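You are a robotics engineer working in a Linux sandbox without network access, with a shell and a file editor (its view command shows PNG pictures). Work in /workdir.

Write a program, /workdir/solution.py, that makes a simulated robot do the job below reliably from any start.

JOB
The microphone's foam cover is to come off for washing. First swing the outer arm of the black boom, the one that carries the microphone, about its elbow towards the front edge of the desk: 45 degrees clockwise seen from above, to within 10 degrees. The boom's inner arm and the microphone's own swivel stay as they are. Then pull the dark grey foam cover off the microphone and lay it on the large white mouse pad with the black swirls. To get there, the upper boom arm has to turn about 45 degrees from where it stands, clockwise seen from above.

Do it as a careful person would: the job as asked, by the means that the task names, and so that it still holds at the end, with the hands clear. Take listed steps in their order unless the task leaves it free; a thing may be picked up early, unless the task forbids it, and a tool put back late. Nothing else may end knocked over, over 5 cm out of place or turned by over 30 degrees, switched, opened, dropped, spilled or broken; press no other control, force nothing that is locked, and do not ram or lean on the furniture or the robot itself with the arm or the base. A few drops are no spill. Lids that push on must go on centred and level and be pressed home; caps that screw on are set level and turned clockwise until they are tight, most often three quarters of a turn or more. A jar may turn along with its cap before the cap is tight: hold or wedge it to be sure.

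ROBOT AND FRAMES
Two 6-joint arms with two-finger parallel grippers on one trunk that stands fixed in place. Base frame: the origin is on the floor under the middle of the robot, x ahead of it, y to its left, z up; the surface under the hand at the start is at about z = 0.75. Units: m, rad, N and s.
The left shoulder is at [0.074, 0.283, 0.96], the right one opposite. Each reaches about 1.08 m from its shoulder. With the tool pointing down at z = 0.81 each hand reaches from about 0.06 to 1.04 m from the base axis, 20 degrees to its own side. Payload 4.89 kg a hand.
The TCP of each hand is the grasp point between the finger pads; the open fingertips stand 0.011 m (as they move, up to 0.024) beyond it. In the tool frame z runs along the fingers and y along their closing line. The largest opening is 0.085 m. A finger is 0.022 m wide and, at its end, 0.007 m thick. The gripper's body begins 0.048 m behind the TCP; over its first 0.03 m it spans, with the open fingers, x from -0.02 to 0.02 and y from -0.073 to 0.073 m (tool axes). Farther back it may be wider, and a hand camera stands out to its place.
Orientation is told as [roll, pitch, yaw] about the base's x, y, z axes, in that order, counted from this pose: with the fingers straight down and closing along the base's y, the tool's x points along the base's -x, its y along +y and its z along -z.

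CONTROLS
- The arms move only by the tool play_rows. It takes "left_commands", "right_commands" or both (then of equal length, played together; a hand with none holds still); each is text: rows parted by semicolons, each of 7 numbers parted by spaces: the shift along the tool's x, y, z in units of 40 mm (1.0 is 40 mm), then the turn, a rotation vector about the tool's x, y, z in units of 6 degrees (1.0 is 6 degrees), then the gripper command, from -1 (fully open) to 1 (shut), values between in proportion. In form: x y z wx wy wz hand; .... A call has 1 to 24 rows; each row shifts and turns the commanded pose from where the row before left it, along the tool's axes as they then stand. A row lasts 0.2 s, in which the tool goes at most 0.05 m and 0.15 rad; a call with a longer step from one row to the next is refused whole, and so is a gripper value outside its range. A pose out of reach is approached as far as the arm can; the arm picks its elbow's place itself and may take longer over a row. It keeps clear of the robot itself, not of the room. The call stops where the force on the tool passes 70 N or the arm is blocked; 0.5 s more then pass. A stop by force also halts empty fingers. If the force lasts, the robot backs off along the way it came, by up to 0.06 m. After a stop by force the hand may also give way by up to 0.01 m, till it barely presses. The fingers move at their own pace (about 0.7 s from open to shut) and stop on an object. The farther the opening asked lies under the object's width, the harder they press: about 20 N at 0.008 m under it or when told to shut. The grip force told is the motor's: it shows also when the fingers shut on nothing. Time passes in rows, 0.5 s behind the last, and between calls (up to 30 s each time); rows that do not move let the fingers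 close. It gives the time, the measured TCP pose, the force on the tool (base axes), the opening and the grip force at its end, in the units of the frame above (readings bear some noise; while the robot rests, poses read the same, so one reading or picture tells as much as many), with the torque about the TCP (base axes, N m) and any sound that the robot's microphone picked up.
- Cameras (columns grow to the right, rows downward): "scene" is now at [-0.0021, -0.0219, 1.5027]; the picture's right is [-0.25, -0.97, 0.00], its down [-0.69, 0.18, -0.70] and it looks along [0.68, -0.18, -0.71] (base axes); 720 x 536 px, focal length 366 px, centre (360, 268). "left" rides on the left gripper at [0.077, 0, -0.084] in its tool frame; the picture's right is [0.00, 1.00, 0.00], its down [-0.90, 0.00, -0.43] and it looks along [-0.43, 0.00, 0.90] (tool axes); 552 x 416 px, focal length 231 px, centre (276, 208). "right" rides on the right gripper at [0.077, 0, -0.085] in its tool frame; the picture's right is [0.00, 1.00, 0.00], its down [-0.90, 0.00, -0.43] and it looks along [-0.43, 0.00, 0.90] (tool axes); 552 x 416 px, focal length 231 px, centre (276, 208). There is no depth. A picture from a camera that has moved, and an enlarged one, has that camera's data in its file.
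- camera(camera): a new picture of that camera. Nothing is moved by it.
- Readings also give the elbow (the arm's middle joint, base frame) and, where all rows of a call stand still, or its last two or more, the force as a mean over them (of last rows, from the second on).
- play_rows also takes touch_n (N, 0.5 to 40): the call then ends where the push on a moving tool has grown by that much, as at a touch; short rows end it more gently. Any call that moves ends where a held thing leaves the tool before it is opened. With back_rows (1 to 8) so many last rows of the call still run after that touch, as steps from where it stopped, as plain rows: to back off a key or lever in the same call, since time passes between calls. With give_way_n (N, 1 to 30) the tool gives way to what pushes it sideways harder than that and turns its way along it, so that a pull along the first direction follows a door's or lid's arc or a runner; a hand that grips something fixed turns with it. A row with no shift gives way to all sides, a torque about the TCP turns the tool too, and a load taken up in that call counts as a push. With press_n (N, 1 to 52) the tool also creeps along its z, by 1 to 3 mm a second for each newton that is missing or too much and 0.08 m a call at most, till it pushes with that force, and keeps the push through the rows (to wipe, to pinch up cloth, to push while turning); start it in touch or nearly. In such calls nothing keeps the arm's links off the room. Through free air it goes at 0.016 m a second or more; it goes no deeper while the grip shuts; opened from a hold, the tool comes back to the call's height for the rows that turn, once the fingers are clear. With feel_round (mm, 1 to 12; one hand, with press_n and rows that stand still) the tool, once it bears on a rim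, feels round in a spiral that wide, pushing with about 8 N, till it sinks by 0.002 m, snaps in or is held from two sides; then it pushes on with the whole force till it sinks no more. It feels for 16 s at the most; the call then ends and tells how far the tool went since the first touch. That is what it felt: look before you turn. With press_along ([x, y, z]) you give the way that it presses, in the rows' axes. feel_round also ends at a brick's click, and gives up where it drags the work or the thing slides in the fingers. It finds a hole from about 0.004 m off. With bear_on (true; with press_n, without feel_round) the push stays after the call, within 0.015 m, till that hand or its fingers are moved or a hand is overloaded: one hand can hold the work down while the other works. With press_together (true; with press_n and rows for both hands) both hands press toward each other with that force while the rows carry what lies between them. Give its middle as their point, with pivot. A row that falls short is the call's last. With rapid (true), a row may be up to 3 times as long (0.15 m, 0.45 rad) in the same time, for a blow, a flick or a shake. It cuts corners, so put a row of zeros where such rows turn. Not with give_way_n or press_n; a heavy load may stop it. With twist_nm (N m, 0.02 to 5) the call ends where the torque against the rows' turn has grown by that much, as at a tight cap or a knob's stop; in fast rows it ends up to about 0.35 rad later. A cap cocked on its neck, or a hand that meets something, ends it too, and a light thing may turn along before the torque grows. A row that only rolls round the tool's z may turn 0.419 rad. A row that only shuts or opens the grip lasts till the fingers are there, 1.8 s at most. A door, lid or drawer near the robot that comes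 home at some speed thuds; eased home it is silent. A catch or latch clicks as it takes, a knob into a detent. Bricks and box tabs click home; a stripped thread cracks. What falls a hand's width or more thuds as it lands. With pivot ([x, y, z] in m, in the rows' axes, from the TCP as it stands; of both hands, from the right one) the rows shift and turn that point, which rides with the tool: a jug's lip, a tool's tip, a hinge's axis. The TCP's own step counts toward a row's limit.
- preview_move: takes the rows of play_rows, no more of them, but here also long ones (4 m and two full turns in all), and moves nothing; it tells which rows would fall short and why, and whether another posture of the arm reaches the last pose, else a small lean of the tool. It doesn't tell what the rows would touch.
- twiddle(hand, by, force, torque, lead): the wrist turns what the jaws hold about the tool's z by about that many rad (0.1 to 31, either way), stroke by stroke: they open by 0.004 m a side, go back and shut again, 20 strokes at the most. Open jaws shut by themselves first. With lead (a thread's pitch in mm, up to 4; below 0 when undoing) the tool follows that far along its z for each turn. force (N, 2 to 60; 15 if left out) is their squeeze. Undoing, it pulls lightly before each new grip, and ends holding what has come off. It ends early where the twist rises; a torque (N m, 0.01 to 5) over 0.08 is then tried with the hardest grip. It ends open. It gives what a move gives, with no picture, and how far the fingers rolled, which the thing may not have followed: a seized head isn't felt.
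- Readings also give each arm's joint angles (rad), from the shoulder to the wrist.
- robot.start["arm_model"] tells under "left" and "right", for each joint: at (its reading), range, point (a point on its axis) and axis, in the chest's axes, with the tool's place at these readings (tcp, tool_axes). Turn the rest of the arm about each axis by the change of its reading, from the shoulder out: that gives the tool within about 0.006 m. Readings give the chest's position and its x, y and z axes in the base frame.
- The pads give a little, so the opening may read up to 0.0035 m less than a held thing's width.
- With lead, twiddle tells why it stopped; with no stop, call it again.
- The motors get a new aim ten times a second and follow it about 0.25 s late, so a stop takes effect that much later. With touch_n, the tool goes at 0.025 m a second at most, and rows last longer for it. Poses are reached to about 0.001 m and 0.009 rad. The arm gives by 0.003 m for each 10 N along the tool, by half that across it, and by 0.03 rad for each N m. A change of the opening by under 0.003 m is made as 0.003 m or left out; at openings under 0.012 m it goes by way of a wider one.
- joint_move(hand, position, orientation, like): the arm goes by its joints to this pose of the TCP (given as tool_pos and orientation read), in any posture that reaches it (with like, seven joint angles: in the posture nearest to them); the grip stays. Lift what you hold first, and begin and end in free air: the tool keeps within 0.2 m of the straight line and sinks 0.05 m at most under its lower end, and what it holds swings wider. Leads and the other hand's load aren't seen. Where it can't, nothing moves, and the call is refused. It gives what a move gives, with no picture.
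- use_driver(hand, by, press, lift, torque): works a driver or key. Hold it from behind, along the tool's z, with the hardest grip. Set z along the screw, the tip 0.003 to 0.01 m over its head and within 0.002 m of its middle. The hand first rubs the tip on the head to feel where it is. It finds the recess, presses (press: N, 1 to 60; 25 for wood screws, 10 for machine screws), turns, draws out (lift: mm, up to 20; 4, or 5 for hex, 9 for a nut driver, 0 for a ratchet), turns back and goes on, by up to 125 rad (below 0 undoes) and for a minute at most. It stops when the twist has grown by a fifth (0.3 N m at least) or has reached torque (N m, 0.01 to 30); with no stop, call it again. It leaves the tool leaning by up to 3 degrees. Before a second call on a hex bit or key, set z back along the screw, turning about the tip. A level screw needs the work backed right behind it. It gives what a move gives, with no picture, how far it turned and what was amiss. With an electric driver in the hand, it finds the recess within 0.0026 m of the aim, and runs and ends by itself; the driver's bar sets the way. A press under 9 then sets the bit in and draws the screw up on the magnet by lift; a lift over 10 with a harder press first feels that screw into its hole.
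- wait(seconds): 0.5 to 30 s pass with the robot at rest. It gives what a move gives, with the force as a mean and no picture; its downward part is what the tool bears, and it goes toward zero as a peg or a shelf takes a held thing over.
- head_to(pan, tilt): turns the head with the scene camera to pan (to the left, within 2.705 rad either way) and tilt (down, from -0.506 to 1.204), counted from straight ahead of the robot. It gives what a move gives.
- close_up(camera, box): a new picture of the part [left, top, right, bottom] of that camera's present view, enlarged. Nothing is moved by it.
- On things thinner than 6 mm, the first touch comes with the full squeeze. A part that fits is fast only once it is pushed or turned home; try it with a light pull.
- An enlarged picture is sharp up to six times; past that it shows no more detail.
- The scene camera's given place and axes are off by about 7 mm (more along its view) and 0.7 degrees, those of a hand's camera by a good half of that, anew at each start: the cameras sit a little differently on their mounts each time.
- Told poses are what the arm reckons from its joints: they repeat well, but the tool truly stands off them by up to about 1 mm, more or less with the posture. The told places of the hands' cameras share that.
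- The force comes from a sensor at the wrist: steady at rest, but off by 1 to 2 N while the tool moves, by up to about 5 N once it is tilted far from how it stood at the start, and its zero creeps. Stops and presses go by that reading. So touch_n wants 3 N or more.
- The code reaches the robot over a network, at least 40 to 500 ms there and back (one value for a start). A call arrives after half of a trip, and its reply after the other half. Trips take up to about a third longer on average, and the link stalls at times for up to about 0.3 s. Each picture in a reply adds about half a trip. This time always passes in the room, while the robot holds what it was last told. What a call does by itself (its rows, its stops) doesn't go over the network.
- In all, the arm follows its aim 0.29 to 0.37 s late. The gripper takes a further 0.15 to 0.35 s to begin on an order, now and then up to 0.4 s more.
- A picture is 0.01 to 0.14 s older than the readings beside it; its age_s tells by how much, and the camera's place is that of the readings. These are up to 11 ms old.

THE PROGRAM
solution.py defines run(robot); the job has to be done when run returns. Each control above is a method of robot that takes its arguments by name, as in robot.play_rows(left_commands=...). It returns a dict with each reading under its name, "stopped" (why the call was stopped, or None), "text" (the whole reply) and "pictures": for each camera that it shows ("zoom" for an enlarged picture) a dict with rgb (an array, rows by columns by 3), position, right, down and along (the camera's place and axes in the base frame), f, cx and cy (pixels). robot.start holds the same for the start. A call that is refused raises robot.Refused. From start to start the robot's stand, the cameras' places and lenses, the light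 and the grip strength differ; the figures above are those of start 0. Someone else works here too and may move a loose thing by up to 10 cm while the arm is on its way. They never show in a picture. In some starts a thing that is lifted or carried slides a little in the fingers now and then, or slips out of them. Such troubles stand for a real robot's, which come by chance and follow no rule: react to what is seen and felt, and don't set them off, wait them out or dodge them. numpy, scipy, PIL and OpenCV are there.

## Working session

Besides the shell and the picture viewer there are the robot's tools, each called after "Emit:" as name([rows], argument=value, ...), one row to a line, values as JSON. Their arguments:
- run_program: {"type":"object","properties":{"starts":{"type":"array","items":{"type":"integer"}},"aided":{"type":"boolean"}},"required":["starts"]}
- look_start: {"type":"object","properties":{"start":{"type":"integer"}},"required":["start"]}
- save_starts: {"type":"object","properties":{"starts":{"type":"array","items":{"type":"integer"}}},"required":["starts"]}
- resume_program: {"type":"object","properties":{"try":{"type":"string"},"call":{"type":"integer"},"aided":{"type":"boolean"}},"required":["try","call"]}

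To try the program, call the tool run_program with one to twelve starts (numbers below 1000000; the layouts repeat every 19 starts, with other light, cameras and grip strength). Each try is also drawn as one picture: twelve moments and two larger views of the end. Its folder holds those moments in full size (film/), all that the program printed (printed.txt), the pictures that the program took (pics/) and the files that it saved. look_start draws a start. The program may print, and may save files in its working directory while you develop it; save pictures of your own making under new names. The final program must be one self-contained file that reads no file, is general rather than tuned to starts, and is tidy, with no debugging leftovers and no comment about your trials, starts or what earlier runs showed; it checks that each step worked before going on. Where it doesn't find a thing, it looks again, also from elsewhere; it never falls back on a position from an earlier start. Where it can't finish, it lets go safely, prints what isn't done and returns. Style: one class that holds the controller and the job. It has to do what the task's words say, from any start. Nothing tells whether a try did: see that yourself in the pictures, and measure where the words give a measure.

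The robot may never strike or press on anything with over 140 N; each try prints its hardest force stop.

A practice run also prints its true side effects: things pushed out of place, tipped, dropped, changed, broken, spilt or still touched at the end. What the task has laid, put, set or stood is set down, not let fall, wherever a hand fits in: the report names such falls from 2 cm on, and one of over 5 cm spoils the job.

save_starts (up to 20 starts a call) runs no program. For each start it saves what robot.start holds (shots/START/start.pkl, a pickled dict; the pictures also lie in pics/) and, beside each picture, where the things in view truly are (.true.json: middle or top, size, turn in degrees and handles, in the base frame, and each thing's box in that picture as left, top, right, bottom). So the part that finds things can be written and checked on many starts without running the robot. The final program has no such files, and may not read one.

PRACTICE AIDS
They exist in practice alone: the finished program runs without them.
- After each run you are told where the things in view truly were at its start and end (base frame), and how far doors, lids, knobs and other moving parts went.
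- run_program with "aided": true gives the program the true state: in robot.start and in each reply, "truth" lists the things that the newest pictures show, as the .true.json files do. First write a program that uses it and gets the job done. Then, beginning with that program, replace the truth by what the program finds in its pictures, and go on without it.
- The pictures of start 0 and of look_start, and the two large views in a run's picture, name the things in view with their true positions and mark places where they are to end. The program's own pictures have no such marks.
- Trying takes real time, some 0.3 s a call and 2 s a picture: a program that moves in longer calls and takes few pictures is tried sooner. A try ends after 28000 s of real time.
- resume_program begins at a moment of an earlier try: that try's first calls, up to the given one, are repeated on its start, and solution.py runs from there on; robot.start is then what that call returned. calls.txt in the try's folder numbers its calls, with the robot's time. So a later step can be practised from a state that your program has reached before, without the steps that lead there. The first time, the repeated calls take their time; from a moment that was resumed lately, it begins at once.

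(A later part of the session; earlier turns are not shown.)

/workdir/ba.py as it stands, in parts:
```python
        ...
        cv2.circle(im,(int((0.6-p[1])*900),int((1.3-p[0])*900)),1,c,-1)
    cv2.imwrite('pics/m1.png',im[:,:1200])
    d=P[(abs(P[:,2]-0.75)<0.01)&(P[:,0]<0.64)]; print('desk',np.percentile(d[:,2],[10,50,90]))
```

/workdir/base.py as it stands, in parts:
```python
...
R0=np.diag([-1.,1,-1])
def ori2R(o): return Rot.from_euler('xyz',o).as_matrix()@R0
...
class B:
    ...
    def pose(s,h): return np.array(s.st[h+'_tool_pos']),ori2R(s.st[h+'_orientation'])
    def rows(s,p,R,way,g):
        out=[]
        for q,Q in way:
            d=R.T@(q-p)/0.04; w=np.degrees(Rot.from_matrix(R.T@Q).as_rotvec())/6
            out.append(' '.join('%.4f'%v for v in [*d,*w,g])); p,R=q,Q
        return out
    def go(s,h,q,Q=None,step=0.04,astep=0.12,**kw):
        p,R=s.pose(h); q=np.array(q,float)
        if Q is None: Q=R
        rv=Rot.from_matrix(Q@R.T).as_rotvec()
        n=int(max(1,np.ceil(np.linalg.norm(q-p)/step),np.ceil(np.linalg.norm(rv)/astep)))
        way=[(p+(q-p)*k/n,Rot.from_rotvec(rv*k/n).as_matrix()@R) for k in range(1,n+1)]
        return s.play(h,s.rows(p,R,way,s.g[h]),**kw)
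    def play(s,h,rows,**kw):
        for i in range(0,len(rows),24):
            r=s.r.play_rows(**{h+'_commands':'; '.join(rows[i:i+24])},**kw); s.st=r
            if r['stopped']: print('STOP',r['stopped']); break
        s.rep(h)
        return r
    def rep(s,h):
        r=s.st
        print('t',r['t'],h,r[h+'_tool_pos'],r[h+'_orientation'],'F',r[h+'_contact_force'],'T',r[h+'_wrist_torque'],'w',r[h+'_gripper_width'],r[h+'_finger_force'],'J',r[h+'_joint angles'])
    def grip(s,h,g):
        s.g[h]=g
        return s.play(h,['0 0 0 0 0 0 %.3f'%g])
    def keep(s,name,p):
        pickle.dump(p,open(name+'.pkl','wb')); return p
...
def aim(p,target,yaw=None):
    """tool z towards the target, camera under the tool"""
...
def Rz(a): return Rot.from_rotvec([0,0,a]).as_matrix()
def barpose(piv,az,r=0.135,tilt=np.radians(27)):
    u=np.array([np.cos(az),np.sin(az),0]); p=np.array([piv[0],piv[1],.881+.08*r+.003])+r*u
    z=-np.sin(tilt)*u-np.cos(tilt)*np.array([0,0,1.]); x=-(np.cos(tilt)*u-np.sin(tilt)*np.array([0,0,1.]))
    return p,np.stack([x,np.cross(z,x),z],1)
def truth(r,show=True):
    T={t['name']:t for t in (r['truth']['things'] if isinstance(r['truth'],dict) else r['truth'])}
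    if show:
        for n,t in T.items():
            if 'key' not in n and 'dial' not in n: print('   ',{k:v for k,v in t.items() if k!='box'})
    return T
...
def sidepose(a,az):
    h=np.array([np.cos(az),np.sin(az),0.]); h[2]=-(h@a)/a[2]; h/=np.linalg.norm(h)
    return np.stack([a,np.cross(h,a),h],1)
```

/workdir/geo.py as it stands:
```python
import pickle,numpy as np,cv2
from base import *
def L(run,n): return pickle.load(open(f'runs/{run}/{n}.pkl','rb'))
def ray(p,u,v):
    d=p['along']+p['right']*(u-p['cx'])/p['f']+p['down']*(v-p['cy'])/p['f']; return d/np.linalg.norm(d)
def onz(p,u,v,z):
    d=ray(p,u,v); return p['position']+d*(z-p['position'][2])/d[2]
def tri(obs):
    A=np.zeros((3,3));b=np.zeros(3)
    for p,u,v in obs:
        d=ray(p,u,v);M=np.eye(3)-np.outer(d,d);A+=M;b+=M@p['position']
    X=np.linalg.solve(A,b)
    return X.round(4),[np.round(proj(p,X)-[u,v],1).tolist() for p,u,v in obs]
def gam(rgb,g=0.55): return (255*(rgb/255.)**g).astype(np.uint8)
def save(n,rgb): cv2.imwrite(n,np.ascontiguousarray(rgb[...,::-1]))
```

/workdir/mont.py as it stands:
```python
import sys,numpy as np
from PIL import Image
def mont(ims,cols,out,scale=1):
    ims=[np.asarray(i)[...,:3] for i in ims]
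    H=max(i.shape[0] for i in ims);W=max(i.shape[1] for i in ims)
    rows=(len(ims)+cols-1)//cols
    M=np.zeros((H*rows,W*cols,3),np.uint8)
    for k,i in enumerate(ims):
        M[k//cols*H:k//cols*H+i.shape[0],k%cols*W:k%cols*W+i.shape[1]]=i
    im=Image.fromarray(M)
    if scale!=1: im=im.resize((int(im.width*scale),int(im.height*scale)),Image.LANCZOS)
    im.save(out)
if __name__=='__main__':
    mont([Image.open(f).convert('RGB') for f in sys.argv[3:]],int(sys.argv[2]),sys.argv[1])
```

Emit:
resume_program(try="004_start0", call=39, aided=true)

```text
start 0: the program ran to its end; ended at 101 s after 44 calls; force stops 0; side effects: mic foam is still touched; picture: runs/005_start0/film.png
truly, at the start (base frame, m): upper boom arm middle [0.771, 0.102, 0.902], turned to 0.0 degrees (shut 0.0, open 60.0); foam windscreen middle [0.66, -0.126, 1.011], turned -88.0 degrees; mouse pad surface top [0.76, -0.459, 0.754], turned -90.0 degrees; share call key middle [0.634, 0.35, 1.174], slid to -0.0 (shut 0.0, open 0.002); leave call key middle [0.642, 0.326, 1.219], slid to -0.0 (shut 0.0, open 0.002); hand call key middle [0.643, 0.325, 1.194], slid to -0.0 (shut 0.0, open 0.002); next call key middle [0.643, 0.325, 1.175], slid to -0.0 (shut 0.0, open 0.002); script speed dial middle [0.688, 0.305, 1.245], turned to 200.0 degrees (shut 0.0, open 270.0); stream volume dial middle [0.693, 0.311, 1.214], turned to 200.0 degrees (shut 0.0, open 270.0); fill light dial middle [0.683, 0.299, 1.276], turned to 200.0 degrees (shut 0.0, open 270.0); alert volume dial middle [0.698, 0.317, 1.183], turned to 200.0 degrees (shut 0.0, open 270.0); key light dial middle [0.678, 0.293, 1.307], turned to 200.0 degrees (shut 0.0, open 270.0); cam on deck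 key middle [0.749, 0.272, 1.229], slid to -0.0 (shut 0.0, open 0.002); key light deck key middle [0.745, 0.267, 1.253], slid to -0.0 (shut 0.0, open 0.002); alert deck key middle [0.752, 0.276, 1.206], slid to -0.0 (shut 0.0, open 0.002); guest deck key middle [0.741, 0.263, 1.277], slid to -0.0 (shut 0.0, open 0.002)
truly, at the end (base frame, m): upper boom arm middle [0.694, 0.224, 0.902], turned to 44.6 degrees (shut 0.0, open 60.0); foam windscreen middle [0.41, 0.174, 1.13], turned -137.0 degrees; microphone middle [0.477, 0.125, 0.953], turned to 0.9 degrees (shut 0.0, open -45.0); next call key middle [0.643, 0.325, 1.175], slid to -0.0 (shut 0.0, open 0.002); hand call key middle [0.643, 0.325, 1.194], slid to -0.0 (shut 0.0, open 0.002); share call key middle [0.634, 0.35, 1.174], slid to -0.0 (shut 0.0, open 0.002); leave call key middle [0.642, 0.326, 1.219], slid to -0.0 (shut 0.0, open 0.002); mute call key middle [0.633, 0.351, 1.193], slid to -0.0 (shut 0.0, open 0.002); join call key middle [0.633, 0.351, 1.218], slid to -0.0 (shut 0.0, open 0.002); stream volume dial middle [0.693, 0.311, 1.214], turned to 200.0 degrees (shut 0.0, open 270.0); alert volume dial middle [0.698, 0.317, 1.183], turned to 200.0 degrees (shut 0.0, open 270.0); script speed dial middle [0.688, 0.305, 1.245], turned to 200.0 degrees (shut 0.0, open 270.0); fill light dial middle [0.683, 0.299, 1.276], turned to 200.0 degrees (shut 0.0, open 270.0); key light dial middle [0.678, 0.293, 1.307], turned to 200.0 degrees (shut 0.0, open 270.0); alert deck key middle [0.752, 0.276, 1.206], slid to -0.0 (shut 0.0, open 0.002); cam on deck key middle [0.749, 0.272, 1.229], slid to -0.0 (shut 0.0, open 0.002)
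truly, parts that move: upper boom arm turns from 0 (shut) to 60 (open) degrees: 0 at the start, 0 to 44.7 on the way, 44.6 at the end; share call key slides from 0 (shut) to 2 (open) mm: -0 at the start, -0 to -0 on the way, -0 at the end; leave call key slides from 0 (shut) to 2 (open) mm: -0 at the start, -0 to -0 on the way, -0 at the end; hand call key slides from 0 (shut) to 2 (open) mm: -0 at the start, -0 to -0 on the way, -0 at the end; next call key slides from 0 (shut) to 2 (open) mm: -0 at the start, -0 to -0 on the way, -0 at the end; script speed dial turns from 0 (shut) to 270 (open) degrees: 200 at the start, 200 to 200 on the way, 200 at the end; stream volume dial turns from 0 (shut) to 270 (open) degrees: 200 at the start, 200 to 200 on the way, 200 at the end; fill light dial turns from 0 (shut) to 270 (open) degrees: 200 at the start, 200 to 200 on the way, 200 at the end
45, 0.149, 1.04] tilt 25 yaw -135.0
t 84.2 right [0.4382, 0.1537, 1.0559] [1.192, 1.131, -0.606] F [3.0, -0.5, 2.9] T [-0.42, 0.12, 0.24] w 0.0584 19.2 J [0.534, 0.529, 0.0, 2.046, 3.925, 0.806, 2.576]
        upper 44.7 micro 1.1 foam [0.441, 0.152, 1.049] tilt 25 yaw -135.0
t 86.0 right [0.4348, 0.1559, 1.0648] [1.192, 1.131, -0.607] F [2.8, -0.3, 2.4] T [-0.36, 0.15, 0.29] w 0.0584 19.7 J [0.541, 0.508, 0.0, 2.044, 3.904, 0.813, 2.58]
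        upper 44.6 micro 1.0 foam [0.438, 0.154, 1.058] tilt 25 yaw -135.0
t 87.8 right [0.4315, 0.1582, 1.074] [1.192, 1.131, -0.607] F [1.8, -1.2, 2.5] T [-0.37, 0.16, 0.21] w 0.0584 20.0 J [0.55, 0.487, 0.0, 2.042, 3.883, 0.822, 2.581]
        upper 44.6 micro 1.0 foam [0.435, 0.157, 1.067] tilt 25 yaw -135.0
t 89.6 right [0.4278, 0.1607, 1.0832] [1.19, 1.131, -0.607] F [2.4, -0.6, 2.7] T [-0.39, 0.17, 0.26] w 0.0584 19.2 J [0.559, 0.468, 0.0, 2.04, 3.862, 0.831, 2.583]
        upper 44.6 micro 0.9 foam [0.431, 0.159, 1.076] tilt 25 yaw -135.0
t 91.4 right [0.4243, 0.1631, 1.092] [1.19, 1.131, -0.607] F [2.2, -1.1, 2.7] T [-0.4, 0.18, 0.29] w 0.0584 19.7 J [0.567, 0.449, 0.0, 2.037, 3.843, 0.84, 2.587]
        upper 44.6 micro 0.9 foam [0.428, 0.162, 1.085] tilt 25 yaw -135.0
t 93.2 right [0.4206, 0.1653, 1.1018] [1.192, 1.131, -0.607] F [1.7, -1.0, 3.1] T [-0.43, 0.19, 0.23] w 0.0584 19.9 J [0.578, 0.428, 0.0, 2.033, 3.821, 0.848, 2.588]
        upper 44.6 micro 0.9 foam [0.424, 0.164, 1.095] tilt 25 yaw -135.0
t 95.0 right [0.4173, 0.1675, 1.1102] [1.189, 1.131, -0.609] F [2.4, -0.5, 2.7] T [-0.4, 0.19, 0.29] w 0.0584 19.6 J [0.585, 0.41, 0.0, 2.03, 3.8, 0.857, 2.592]
        upper 44.6 micro 0.9 foam [0.421, 0.166, 1.103] tilt 25 yaw -135.0
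t 96.7 right [0.4134, 0.1702, 1.1196] [1.19, 1.131, -0.608] F [1.6, -1.0, 3.0] T [-0.44, 0.18, 0.21] w 0.0584 19.9 J [0.595, 0.391, 0.0, 2.025, 3.777, 0.866, 2.594]
        upper 44.6 micro 0.9 foam [0.416, 0.169, 1.113] tilt 25 yaw -135.0
t 98.5 right [0.41, 0.1729, 1.1282] [1.19, 1.131, -0.608] F [2.2, -0.7, 2.6] T [-0.39, 0.17, 0.26] w 0.0584 20.1 J [0.604, 0.375, 0.0, 2.018, 3.756, 0.876, 2.597]
        upper 44.6 micro 0.9 foam [0.413, 0.171, 1.121] tilt 25 yaw -135.0
t 100.3 right [0.4071, 0.1753, 1.1372] [1.19, 1.131, -0.609] F [1.9, -1.1, 2.2] T [-0.32, 0.15, 0.25] w 0.058 19.1 J [0.613, 0.358, 0.0, 2.011, 3.733, 0.885, 2.599]
        upper 44.6 micro 0.9 foam [0.41, 0.174, 1.131] tilt 25 yaw -137.0
        upper 44.6 micro 0.9 foam [0.41, 0.174, 1.131] tilt 25 yaw -137.0
```

```bash
cd /workdir; head -26 runs/005_start0/printed.txt | cut -c1-165
cat > show.py <<'E'
import sys
from geo import *
from mont import mont
R=sys.argv[1]
def lab(n):
    im=gam(L(R,n)['rgb'],0.7).copy(); im=cv2.resize(im,(552,416),interpolation=cv2.INTER_AREA); cv2.putText(im,n,(5,20),0,0.7,(255,0,0),2); return im
mont([lab('v%02d'%int(i)) for i in sys.argv[2:]],3,'pics/m1.png',0.9)
E
python3 show.py 005_start0 2 3 4 5 6 7 14 21 22
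```

```text
t 53.7 left [0.3597, 0.4004, 1.2498] [0.002, -0.007, -1.499] F [0.0, -0.4, -0.2] T [0.06, 0.01, -0.02] w 0.0852 0.0 J [-0.403, -0.471, 0.0, 1.641, 1.169, 1.564, -1.9
t 55.7 left [0.2997, 0.5502, 1.2002] [0.002, 0.002, -0.999] F [0.2, 0.1, -0.1] T [0.02, 0.02, 0.0] w 0.0852 0.0 J [-1.009, -0.583, 0.0, 1.822, 1.243, 1.573, -2.007]
        upper 44.7 foam [0.455, 0.141, 1.011] tilt 25 yaw -133.0
t 58.5 right [0.4194, -0.2507, 1.1497] [-0.005, 0.0, -0.8] F [-0.1, -0.4, 0.2] T [0.05, -0.02, 0.0] w 0.0852 0.0 J [0.098, -0.276, 0.0, 1.787, 1.506, 1.574, 0.897]
t 61.2 right [0.4207, -0.1504, 1.1501] [0.131, 0.487, -1.569] F [0.4, -0.3, 0.8] T [-0.03, 0.06, 0.04] w 0.0852 0.0 J [0.07, -0.363, 0.0, 1.967, 1.787, 1.1, 1.714]
        upper 44.7 micro -0.1 foam [0.455, 0.141, 1.011] tilt 25 yaw -133.0
t 64.5 right [0.4036, -0.0496, 1.0927] [1.192, 1.13, -0.607] F [1.8, -0.6, 3.4] T [-0.46, 0.19, 0.23] w 0.0852 0.1 J [0.019, 0.091, 0.0, 2.527, 3.669, 0.323, 2.232]
        upper 44.7 micro -0.1 foam [0.455, 0.141, 1.011] tilt 25 yaw -133.0
t 66.4 right [0.4288, 0.0452, 1.0269] [1.196, 1.129, -0.604] F [2.2, -0.8, 3.3] T [-0.47, 0.2, 0.28] w 0.0852 0.0 J [0.297, 0.482, 0.0, 2.304, 4.068, 0.579, 2.484]
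        upper 44.7 micro -0.1 foam [0.455, 0.141, 1.011] tilt 25 yaw -133.0
t 72.0 right [0.4561, 0.1412, 1.0109] [1.196, 1.129, -0.605] F [1.8, -1.1, 3.3] T [-0.47, 0.17, 0.24] w 0.0852 0.1 J [0.49, 0.637, 0.0, 2.042, 4.021, 0.766, 2.562]
        upper 44.7 micro -0.1 foam [0.455, 0.141, 1.011] tilt 25 yaw -133.0
t 74.9 right [0.4556, 0.1413, 1.0108] [1.19, 1.132, -0.607] F [1.7, -1.1, 3.6] T [-0.52, 0.19, 0.23] w 0.0588 19.8 J [0.49, 0.635, 0.0, 2.042, 4.019, 0.764, 2.564]
        upper 44.7 micro 1.0 foam [0.456, 0.141, 1.011] tilt 25 yaw -133.0
        upper 44.7 micro 1.0 foam [0.456, 0.141, 1.011] tilt 25 yaw -133.0
t 77.1 right [0.4523, 0.1442, 1.0193] [1.194, 1.134, -0.604] F [1.0, -0.7, 0.3] T [-0.32, 0.28, 0.33] w 0.0588 19.7 J [0.499, 0.616, 0.0, 2.042, 4.004, 0.771, 2.569]
        upper 44.7 micro 1.1 foam [0.453, 0.144, 1.02] tilt 25 yaw -133.0
t 78.9 right [0.4486, 0.1464, 1.0288] [1.19, 1.131, -0.608] F [2.3, -0.6, 2.0] T [-0.37, 0.2, 0.29] w 0.0584 19.5 J [0.508, 0.592, 0.0, 2.046, 3.983, 0.782, 2.569]
        upper 44.7 micro 1.1 foam [0.452, 0.145, 1.022] tilt 25 yaw -135.0
t 80.7 right [0.4455, 0.1484, 1.0375] [1.189, 1.133, -0.609] F [2.1, -1.6, 2.2] T [-0.35, 0.16, 0.28] w 0.0584 19.7 J [0.517, 0.571, 0.0, 2.046, 3.964, 0.789, 2.571]
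        upper 44.7 micro 1.1 foam [0.449, 0.147, 1.031] tilt 25 yaw -135.0
t 82.5 right [0.4422, 0.1509, 1.0468] [1.192, 1.133, -0.607] F [1.8, -0.8, 2.5] T [-0.39, 0.17, 0.24] w 0.0584 19.8 J [0.524, 0.55, 0.0, 2.046, 3.944, 0.798, 2.574]
        upper 44.6 micro 1.1 foam [0.445, 0.149, 1.04] tilt 25 yaw -135.0
t 84.2 right [0.4382, 0.1537, 1.0559] [1.192, 1.131, -0.606] F [3.0, -0.5, 2.9] T [-0.42, 0.12, 0.24] w 0.0584 19.2 J [0.534, 0.529, 0.0, 2.046, 3.925, 0.806, 2.576]
        upper 44.7 micro 1.1 foam [0.441, 0.152, 1.049] tilt 25 yaw -135.0
t 86.0 right [0.4348, 0.1559, 1.0648] [1.192, 1.131, -0.607] F [2.8, -0.3, 2.4] T [-0.36, 0.15, 0.29] w 0.0584 19.7 J [0.541, 0.508, 0.0, 2.044, 3.904, 0.813, 2.58]
```

View /workdir/pics/m1.png

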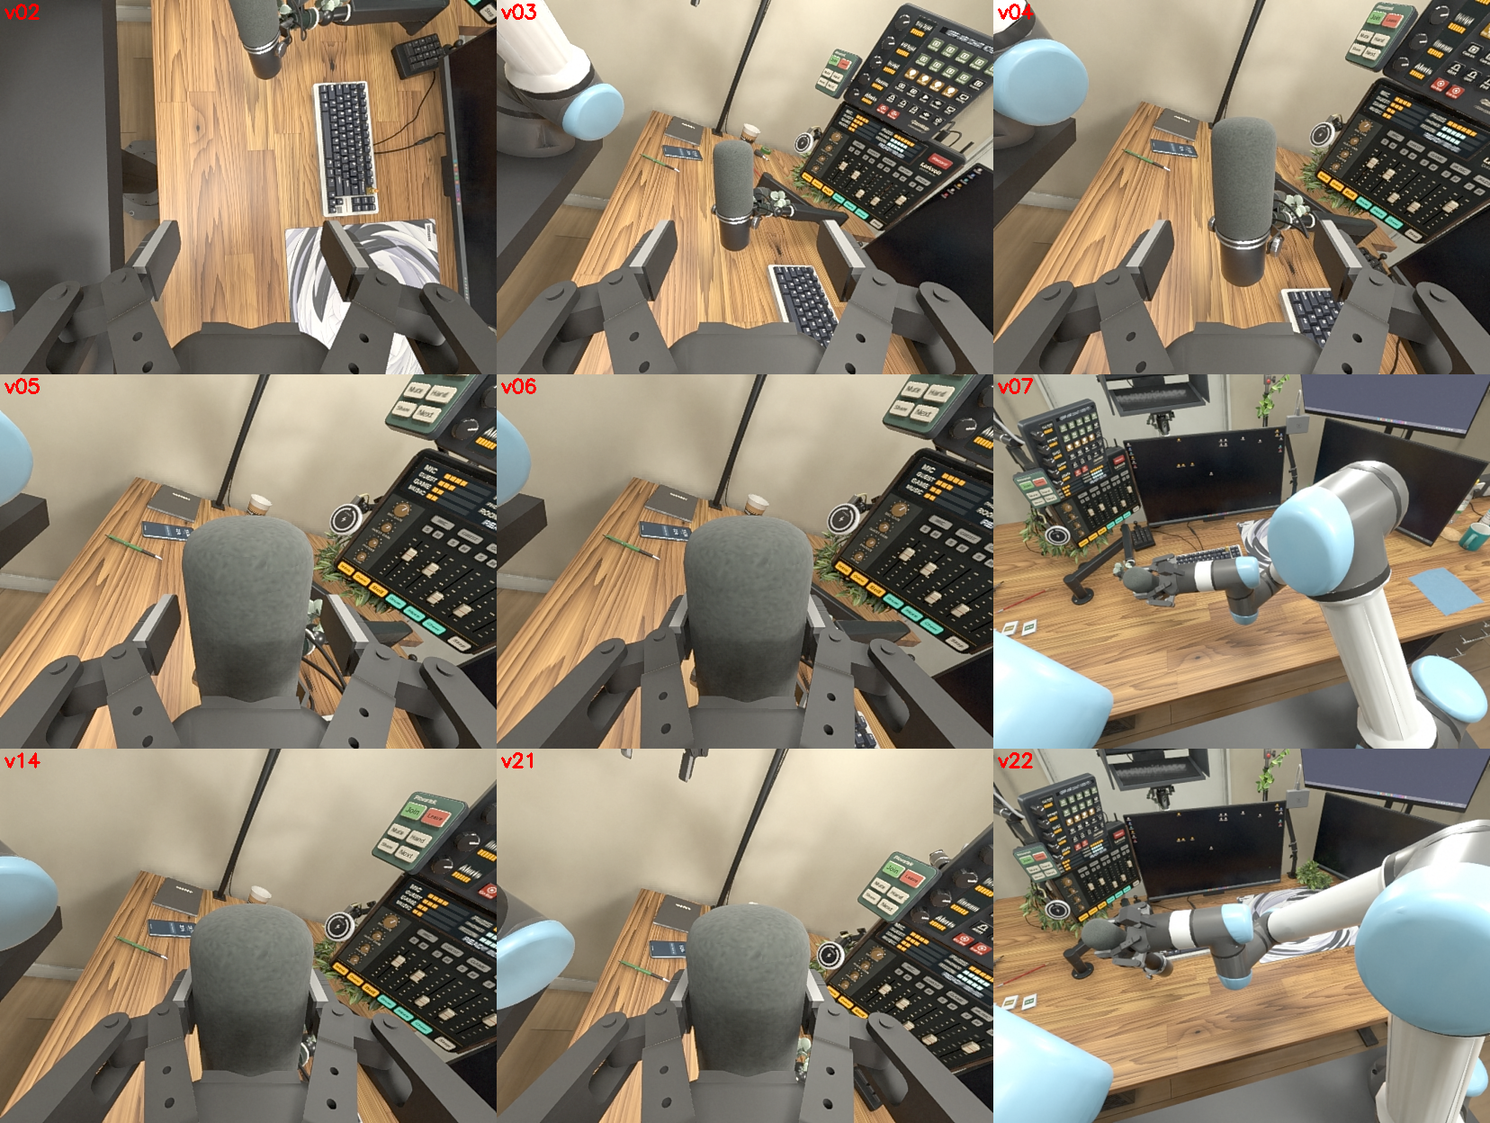

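```bash
cd /workdir; sed -i "s/^        s.rep(h)/        if s.verbose: s.rep(h)/; s/s.n=0/s.n=0; s.verbose=False/" base.py; cat base.py > solution.py; cat >> solution.py <<'E'
def run(robot):
    b=B(robot)
    def look(h='right',zoom=False):
        b.n+=1; r=robot.camera(camera=h); pic=r['pictures'][h]; pic['hand']=h; T=truth(r,False); pic['truth']=T; b.keep('v%02d'%b.n,pic); return T
    def where(tag,h='right'):
        T=look(h); f=T.get('foam windscreen'); p,R=b.pose('right')
        print(tag,'t',b.st['t'],'w',b.st['right_gripper_width'],p.round(3),f and (f['centre'],f.get('tilt'),f['yaw'],(R.T@(np.array(f['centre'])-p)).round(3)))
    T=truth(robot.start,False); piv=np.array(T['upper boom arm']['pivot']); az=np.radians(-126); pad=np.array(T['mouse pad surface']['top'])
    p,_=b.pose('left'); b.go('left',[0.36,p[1],1.22]); b.go('left',[0.3,0.55,1.2])
    b.go('right',[0.33,-0.45,1.2]); robot.head_to(pan=0,tilt=0.72); look('scene')
    p,R=barpose(piv,az)
    q=p+[-.3,.05,.21]; b.go('left',q,aim(q,p+[0,.06,-.03])); look('left')
    b.go('left',p+[-.3,0,.19],ori2R([0,0,-1.1]))
    b.go('left',p+[-.27,0,.17],R)
    b.go('left',p+[-.14,-.03,.14],R); look('left')
    b.go('left',p-0.14*R[:,2],R); look('left')
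    b.go('left',p,R,step=0.015,touch_n=8)
    b.grip('left',1)
    way=[(piv+Rz(-a)@(p-piv),Rz(-a)@R) for a in np.radians(np.linspace(0,45,21)[1:])]
    b.play('left',b.rows(p,R,way,1),touch_n=15)
    b.grip('left',-1)
    p,R=barpose(piv,az-np.radians(45))
    b.go('left',p-0.09*R[:,2],R); look('left')
    b.go('left',p+[-.08,-.05,.13],R); look('left')
    b.go('left',p+[-.18,-.05,.21],R)
    b.go('left',p+[-.32,0,.27],R)
    b.go('left',[0.33,0.4,1.25],ori2R([0,0,-1.5]))
    b.go('left',[0.3,0.55,1.2],R0)
    T=look('scene'); c=np.array(T['foam windscreen']['centre'])
    a=Rz(np.radians(-45))@np.array([-.42,-.075,.904]); a/=np.linalg.norm(a)
    R=sidepose(a,np.radians(60))
    b.go('right',[0.42,-0.25,1.15],ori2R([0,0,-1.3]))
    mid=Rot.from_rotvec(np.array([np.sin(1.05),-np.cos(1.05),0])*0.8).as_matrix()@ori2R([0,0,-1.8])
    b.go('right',c-0.17*R[:,2]+[0.04,-0.02,0.09],mid); look(); b.rep('right')
    b.go('right',c-0.11*R[:,2]+0.02*a,R); look(); b.rep('right')
    b.go('right',c-0.005*a,R,step=0.015,touch_n=8); b.rep('right')
    b.grip('right',1); where('grip')
    b.go('right',c+0.135*a,R,step=0.01); where('pulled')
    spot=pad+[-0.12,-0.05,0.03]
    down=ori2R([0,0,-2.4])
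    b.go('right',[0.45,-0.1,1.1],mid); where('mid')
    b.go('right',spot+[0,0,0.08],down); where('over'); b.rep('right')
    b.go('right',spot+[0,0,-0.01],down,step=0.01,touch_n=4); where('down'); b.rep('right')
    b.grip('right',-1); where('open')
    b.go('right',spot+[0,0,0.15],down); where('up')
    b.go('right',[0.42,-0.4,1.15],ori2R([0,0,-1.2])); b.go('right',[0.33,-0.45,1.2],R0); where('end','scene')
E
cat > last.sh <<'E'
#!/bin/bash
# last.sh N : folders of the last N runs
ls -d runs/* | tail -$1
E
chmod +x last.sh
```

```text
(no output)
```

Emit:
run_program(starts=[1,2,3,4,5,6,7,8], aided=true)

```text
start 1: the program ran to its end; ended at 84 s after 49 calls; force stops 0; side effects: none; picture: runs/006_start1/film.png
truly, at the start (base frame, m): upper boom arm middle [0.721, 0.202, 0.902], turned to 0.0 degrees (shut 0.0, open 60.0); foam windscreen middle [0.61, -0.026, 1.011], turned -88.0 degrees; mouse pad surface top [0.71, -0.359, 0.754], turned -90.0 degrees; join call key middle [0.583, 0.451, 1.218], slid to -0.0 (shut 0.0, open 0.002); leave call key middle [0.592, 0.426, 1.219], slid to -0.0 (shut 0.0, open 0.002); mute call key middle [0.583, 0.451, 1.193], slid to -0.0 (shut 0.0, open 0.002); hand call key middle [0.593, 0.425, 1.194], slid to -0.0 (shut 0.0, open 0.002); share call key middle [0.584, 0.45, 1.174], slid to -0.0 (shut 0.0, open 0.002); next call key middle [0.593, 0.425, 1.175], slid to -0.0 (shut 0.0, open 0.002); key light dial middle [0.628, 0.393, 1.307], turned to 200.0 degrees (shut 0.0, open 270.0); fill light dial middle [0.633, 0.399, 1.276], turned to 200.0 degrees (shut 0.0, open 270.0); script speed dial middle [0.638, 0.405, 1.245], turned to 200.0 degrees (shut 0.0, open 270.0); stream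 volume dial middle [0.643, 0.411, 1.214], turned to 200.0 degrees (shut 0.0, open 270.0); alert volume dial middle [0.648, 0.417, 1.183], turned to 200.0 degrees (shut 0.0, open 270.0); starting deck key middle [0.687, 0.358, 1.301], slid to -0.0 (shut 0.0, open 0.002); guest deck key middle [0.691, 0.363, 1.277], slid to -0.0 (shut 0.0, open 0.002)
truly, at the end (base frame, m): upper boom arm middle [0.644, 0.324, 0.902], turned to 44.6 degrees (shut 0.0, open 60.0); foam windscreen middle [0.592, -0.404, 0.783], turned 132.0 degrees; mouse pad surface top [0.71, -0.359, 0.754], turned -90.0 degrees; mute call key middle [0.583, 0.451, 1.193], slid to -0.0 (shut 0.0, open 0.002); join call key middle [0.583, 0.451, 1.218], slid to -0.0 (shut 0.0, open 0.002); share call key middle [0.584, 0.45, 1.174], slid to -0.0 (shut 0.0, open 0.002); hand call key middle [0.593, 0.425, 1.194], slid to -0.0 (shut 0.0, open 0.002); leave call key middle [0.592, 0.426, 1.219], slid to -0.0 (shut 0.0, open 0.002); next call key middle [0.593, 0.425, 1.175], slid to -0.0 (shut 0.0, open 0.002); stream volume dial middle [0.643, 0.411, 1.214], turned to 200.0 degrees (shut 0.0, open 270.0); script speed dial middle [0.638, 0.405, 1.245], turned to 200.0 degrees (shut 0.0, open 270.0); alert volume dial middle [0.648, 0.417, 1.183], turned to 200.0 degrees (shut 0.0, open 270.0); fill light dial middle [0.633, 0.399, 1.276], turned to 200.0 degrees (shut 0.0, open 270.0); key light dial middle [0.628, 0.393, 1.307], turned to 200.0 degrees (shut 0.0, open 270.0); microphone middle [0.427, 0.225, 0.953], turned to 0.1 degrees (shut 0.0, open -45.0); cam on deck key middle [0.699, 0.372, 1.229], slid to -0.0 (shut 0.0, open 0.002)
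truly, parts that move: upper boom arm turns from 0 (shut) to 60 (open) degrees: 0 at the start, 0 to 44.6 on the way, 44.6 at the end; join call key slides from 0 (shut) to 2 (open) mm: -0 at the start, -0 to -0 on the way, -0 at the end; leave call key slides from 0 (shut) to 2 (open) mm: -0 at the start, -0 to -0 on the way, -0 at the end; mute call key slides from 0 (shut) to 2 (open) mm: -0 at the start, -0 to -0 on the way, -0 at the end; hand call key slides from 0 (shut) to 2 (open) mm: -0 at the start, -0 to -0 on the way, -0 at the end; share call key slides from 0 (shut) to 2 (open) mm: -0 at the start, -0 to -0 on the way, -0 at the end; next call key slides from 0 (shut) to 2 (open) mm: -0 at the start, -0 to -0 on the way, -0 at the end; key light dial turns from 0 (shut) to 270 (open) degrees: 200 at the start, 200 to 200 on the way, 200 at the end
t 51.2 right [0.3599, 0.0714, 1.1092] [0.29, 0.759, -1.686] F [-0.6, -0.1, 0.3] T [-0.05, -0.02, -0.04] w 0.0851 0.1 J [0.672, -0.105, 0.0, 2.136, 2.798, 1.304, 2.581]
t 53.4 right [0.3433, 0.1505, 1.033] [1.473, 1.129, -0.611] F [-0.2, 0.5, 0.5] T [-0.12, 0.06, -0.09] w 0.0851 0.1 J [0.803, 0.592, 0.0, 2.21, 4.328, 1.325, 2.691]
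t 58.7 right [0.4064, 0.2385, 1.006] [1.476, 1.129, -0.606] F [-0.5, 0.1, 1.1] T [-0.21, 0.11, -0.1] w 0.0851 0.1 J [0.834, 0.778, 0.0, 1.881, 4.189, 1.356, 2.693]
grip t 60.9 w 0.0599 [0.406 0.238 1.006] ([0.405, 0.24, 1.011], 25, -133.0, array([0.005, 0.   , 0.   ]))
pulled t 64.7 w 0.0599 [0.357 0.272 1.133] ([0.355, 0.274, 1.138], 25, -133.0, array([ 0.005, -0.001,  0.001]))
mid t 67.5 w 0.0599 [ 0.449 -0.099  1.099] ([0.45, -0.096, 1.102], 46, -137.0, array([0.004, 0.   , 0.   ]))
over t 70.5 w 0.0599 [ 0.59  -0.409  0.864] ([0.593, -0.406, 0.863], 90, 132.0, array([0.004, 0.   , 0.001]))
t 70.5 right [0.5896, -0.4088, 0.8635] [-0.005, 0.002, -2.402] F [0.1, -0.1, 0.2] T [0.01, 0.02, 0.02] w 0.0599 30.6 J [-0.237, 0.288, 0.0, 2.012, 2.299, 1.567, 2.166]
STOP stopped in row 9 (right hand): the force on the tool changed by as much as was asked; the commanded pose now lies on the row's line, as far along as the tool got
down t 74.9 w 0.0599 [ 0.59  -0.409  0.783] ([0.593, -0.406, 0.783], 90, 132.0, array([0.004, 0.   , 0.   ]))
t 74.9 right [0.5898, -0.4089, 0.7831] [0.001, -0.004, -2.402] F [0.4, 0.3, 1.5] T [0.0, 0.01, 0.02] w 0.0599 30.7 J [-0.234, 0.447, 0.0, 2.07, 2.517, 1.574, 2.169]
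open t 76.5 w 0.0847 [ 0.59  -0.409  0.783] ([0.592, -0.404, 0.783], 90, 132.0, array([ 0.005, -0.002,  0.   ]))
up t 78.1 w 0.0847 [ 0.59  -0.409  0.934] ([0.592, -0.404, 0.783], 90, 132.0, array([ 0.004, -0.003,  0.151]))
end t 83.8 w 0.0847 [ 0.331 -0.449  1.2  ] ([0.592, -0.404, 0.783], 90, 132.0, array([-0.26 ,  0.046,  0.418]))

start 2: the program ran to its end; ended at 88 s after 49 calls; force stops 0; side effects: none; picture: runs/006_start2/film.png
truly, at the start (base frame, m): upper boom arm middle [0.721, 0.152, 0.902], turned to 0.0 degrees (shut 0.0, open 60.0); foam windscreen middle [0.61, -0.075, 1.011], turned -88.0 degrees; mouse pad surface top [0.71, -0.409, 0.754], turned -90.0 degrees; next call key middle [0.593, 0.375, 1.175], slid to -0.0 (shut 0.0, open 0.002); stream volume dial middle [0.643, 0.361, 1.214], turned to 200.0 degrees (shut 0.0, open 270.0); script speed dial middle [0.638, 0.355, 1.245], turned to 200.0 degrees (shut 0.0, open 270.0); alert volume dial middle [0.648, 0.367, 1.183], turned to 200.0 degrees (shut 0.0, open 270.0); fill light dial middle [0.633, 0.349, 1.276], turned to 200.0 degrees (shut 0.0, open 270.0); key light dial middle [0.628, 0.343, 1.307], turned to 200.0 degrees (shut 0.0, open 270.0); cam on deck key middle [0.699, 0.322, 1.229], slid to -0.0 (shut 0.0, open 0.002); alert deck key middle [0.702, 0.326, 1.206], slid to -0.0 (shut 0.0, open 0.002); key light deck key middle [0.695, 0.317, 1.253], slid to -0.0 (shut 0.0, open 0.002); go live deck key middle [0.706, 0.331, 1.182], slid to -0.0 (shut 0.0, open 0.002); guest deck key middle [0.691, 0.313, 1.277], slid to -0.0 (shut 0.0, open 0.002); starting deck key middle [0.687, 0.308, 1.301], slid to -0.0 (shut 0.0, open 0.002); cam off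 deck key middle [0.718, 0.307, 1.23], slid to -0.0 (shut 0.0, open 0.002)
truly, at the end (base frame, m): upper boom arm middle [0.643, 0.276, 0.902], turned to 45.2 degrees (shut 0.0, open 60.0); foam windscreen middle [0.592, -0.455, 0.783], turned 132.0 degrees; mouse pad surface top [0.71, -0.409, 0.754], turned -90.0 degrees; join call key middle [0.583, 0.401, 1.218], slid to -0.0 (shut 0.0, open 0.002); mute call key middle [0.583, 0.401, 1.193], slid to -0.0 (shut 0.0, open 0.002); share call key middle [0.583, 0.4, 1.174], slid to -0.0 (shut 0.0, open 0.002); leave call key middle [0.592, 0.376, 1.219], slid to -0.0 (shut 0.0, open 0.002); hand call key middle [0.593, 0.375, 1.194], slid to -0.0 (shut 0.0, open 0.002); next call key middle [0.593, 0.375, 1.175], slid to -0.0 (shut 0.0, open 0.002); stream volume dial middle [0.643, 0.361, 1.214], turned to 200.0 degrees (shut 0.0, open 270.0); script speed dial middle [0.638, 0.355, 1.245], turned to 200.0 degrees (shut 0.0, open 270.0); alert volume dial middle [0.648, 0.367, 1.183], turned to 200.0 degrees (shut 0.0, open 270.0); fill light dial middle [0.633, 0.349, 1.276], turned to 200.0 degrees (shut 0.0, open 270.0); key light dial middle [0.628, 0.343, 1.307], turned to 200.0 degrees (shut 0.0, open 270.0)
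truly, parts that move: upper boom arm turns from 0 (shut) to 60 (open) degrees: 0 at the start, 0 to 45.3 on the way, 45.2 at the end; next call key slides from 0 (shut) to 2 (open) mm: -0 at the start, -0 to -0 on the way, -0 at the end; stream volume dial turns from 0 (shut) to 270 (open) degrees: 200 at the start, 200 to 200 on the way, 200 at the end; script speed dial turns from 0 (shut) to 270 (open) degrees: 200 at the start, 200 to 200 on the way, 200 at the end; alert volume dial turns from 0 (shut) to 270 (open) degrees: 200 at the start, 200 to 200 on the way, 200 at the end; fill light dial turns from 0 (shut) to 270 (open) degrees: 200 at the start, 200 to 200 on the way, 200 at the end; key light dial turns from 0 (shut) to 270 (open) degrees: 200 at the start, 200 to 200 on the way, 200 at the end; cam on deck key slides from 0 (shut) to 2 (open) mm: -0 at the start, -0 to -0 on the way, -0 at the end
t 53.7 right [0.3573, 0.0285, 1.1087] [0.293, 0.763, -1.679] F [2.4, 0.5, -0.4] T [-0.12, 0.06, 0.15] w 0.0853 0.1 J [0.578, -0.211, 0.0, 2.224, 2.759, 1.236, 2.506]
t 56.0 right [0.3408, 0.1059, 1.0345] [1.475, 1.131, -0.616] F [5.1, -0.3, -0.5] T [-0.12, -0.2, 0.53] w 0.0853 0.0 J [0.719, 0.548, 0.0, 2.328, 4.403, 1.25, 2.69]
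t 61.5 right [0.4048, 0.1959, 1.0064] [1.475, 1.131, -0.606] F [5.2, -0.6, -0.7] T [-0.1, -0.21, 0.58] w 0.0853 0.0 J [0.771, 0.733, 0.0, 2.0, 4.262, 1.292, 2.693]
grip t 63.6 w 0.0601 [0.405 0.196 1.006] ([0.403, 0.196, 1.011], 25, -134.0, array([ 0.005,  0.001, -0.001]))
pulled t 67.4 w 0.0601 [0.355 0.229 1.133] ([0.353, 0.229, 1.137], 25, -134.0, array([ 0.005,  0.   , -0.001]))
mid t 70.1 w 0.0601 [ 0.45  -0.102  1.102] ([0.45, -0.099, 1.106], 47, -139.0, array([ 0.005,  0.   , -0.001]))
over t 73.6 w 0.0601 [ 0.59  -0.459  0.864] ([0.593, -0.456, 0.867], 90, 130.0, array([ 0.004, -0.   , -0.003]))
t 73.6 right [0.5902, -0.4589, 0.8644] [0.002, 0.0, -2.402] F [0.0, 0.1, -0.4] T [-0.03, -0.02, -0.02] w 0.0601 29.0 J [-0.328, 0.29, 0.0, 2.009, 2.3, 1.571, 2.073]
STOP stopped in row 10 (right hand): the force on the tool changed by as much as was asked; the commanded pose now lies on the row's line, as far along as the tool got
down t 78.2 w 0.0601 [ 0.591 -0.459  0.781] ([0.594, -0.457, 0.783], 90, 132.0, array([ 0.004,  0.001, -0.002]))
t 78.2 right [0.5908, -0.4591, 0.781] [0.002, 0.0, -2.4] F [0.1, 0.0, 1.1] T [0.03, -0.03, 0.01] w 0.0601 28.4 J [-0.328, 0.456, 0.0, 2.066, 2.522, 1.571, 2.073]
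open t 79.7 w 0.0853 [ 0.591 -0.459  0.781] ([0.592, -0.455, 0.783], 90, 132.0, array([ 0.004, -0.002, -0.002]))
up t 81.4 w 0.0853 [ 0.59  -0.459  0.934] ([0.592, -0.455, 0.783], 90, 132.0, array([ 0.004, -0.002,  0.151]))
end t 87.3 w 0.0853 [ 0.33  -0.449  1.201] ([0.592, -0.455, 0.783], 90, 132.0, array([-0.265, -0.006,  0.416]))

start 3: the program ran to its end; ended at 89 s after 49 calls; force stops 0; side effects: none; picture: runs/006_start3/film.png
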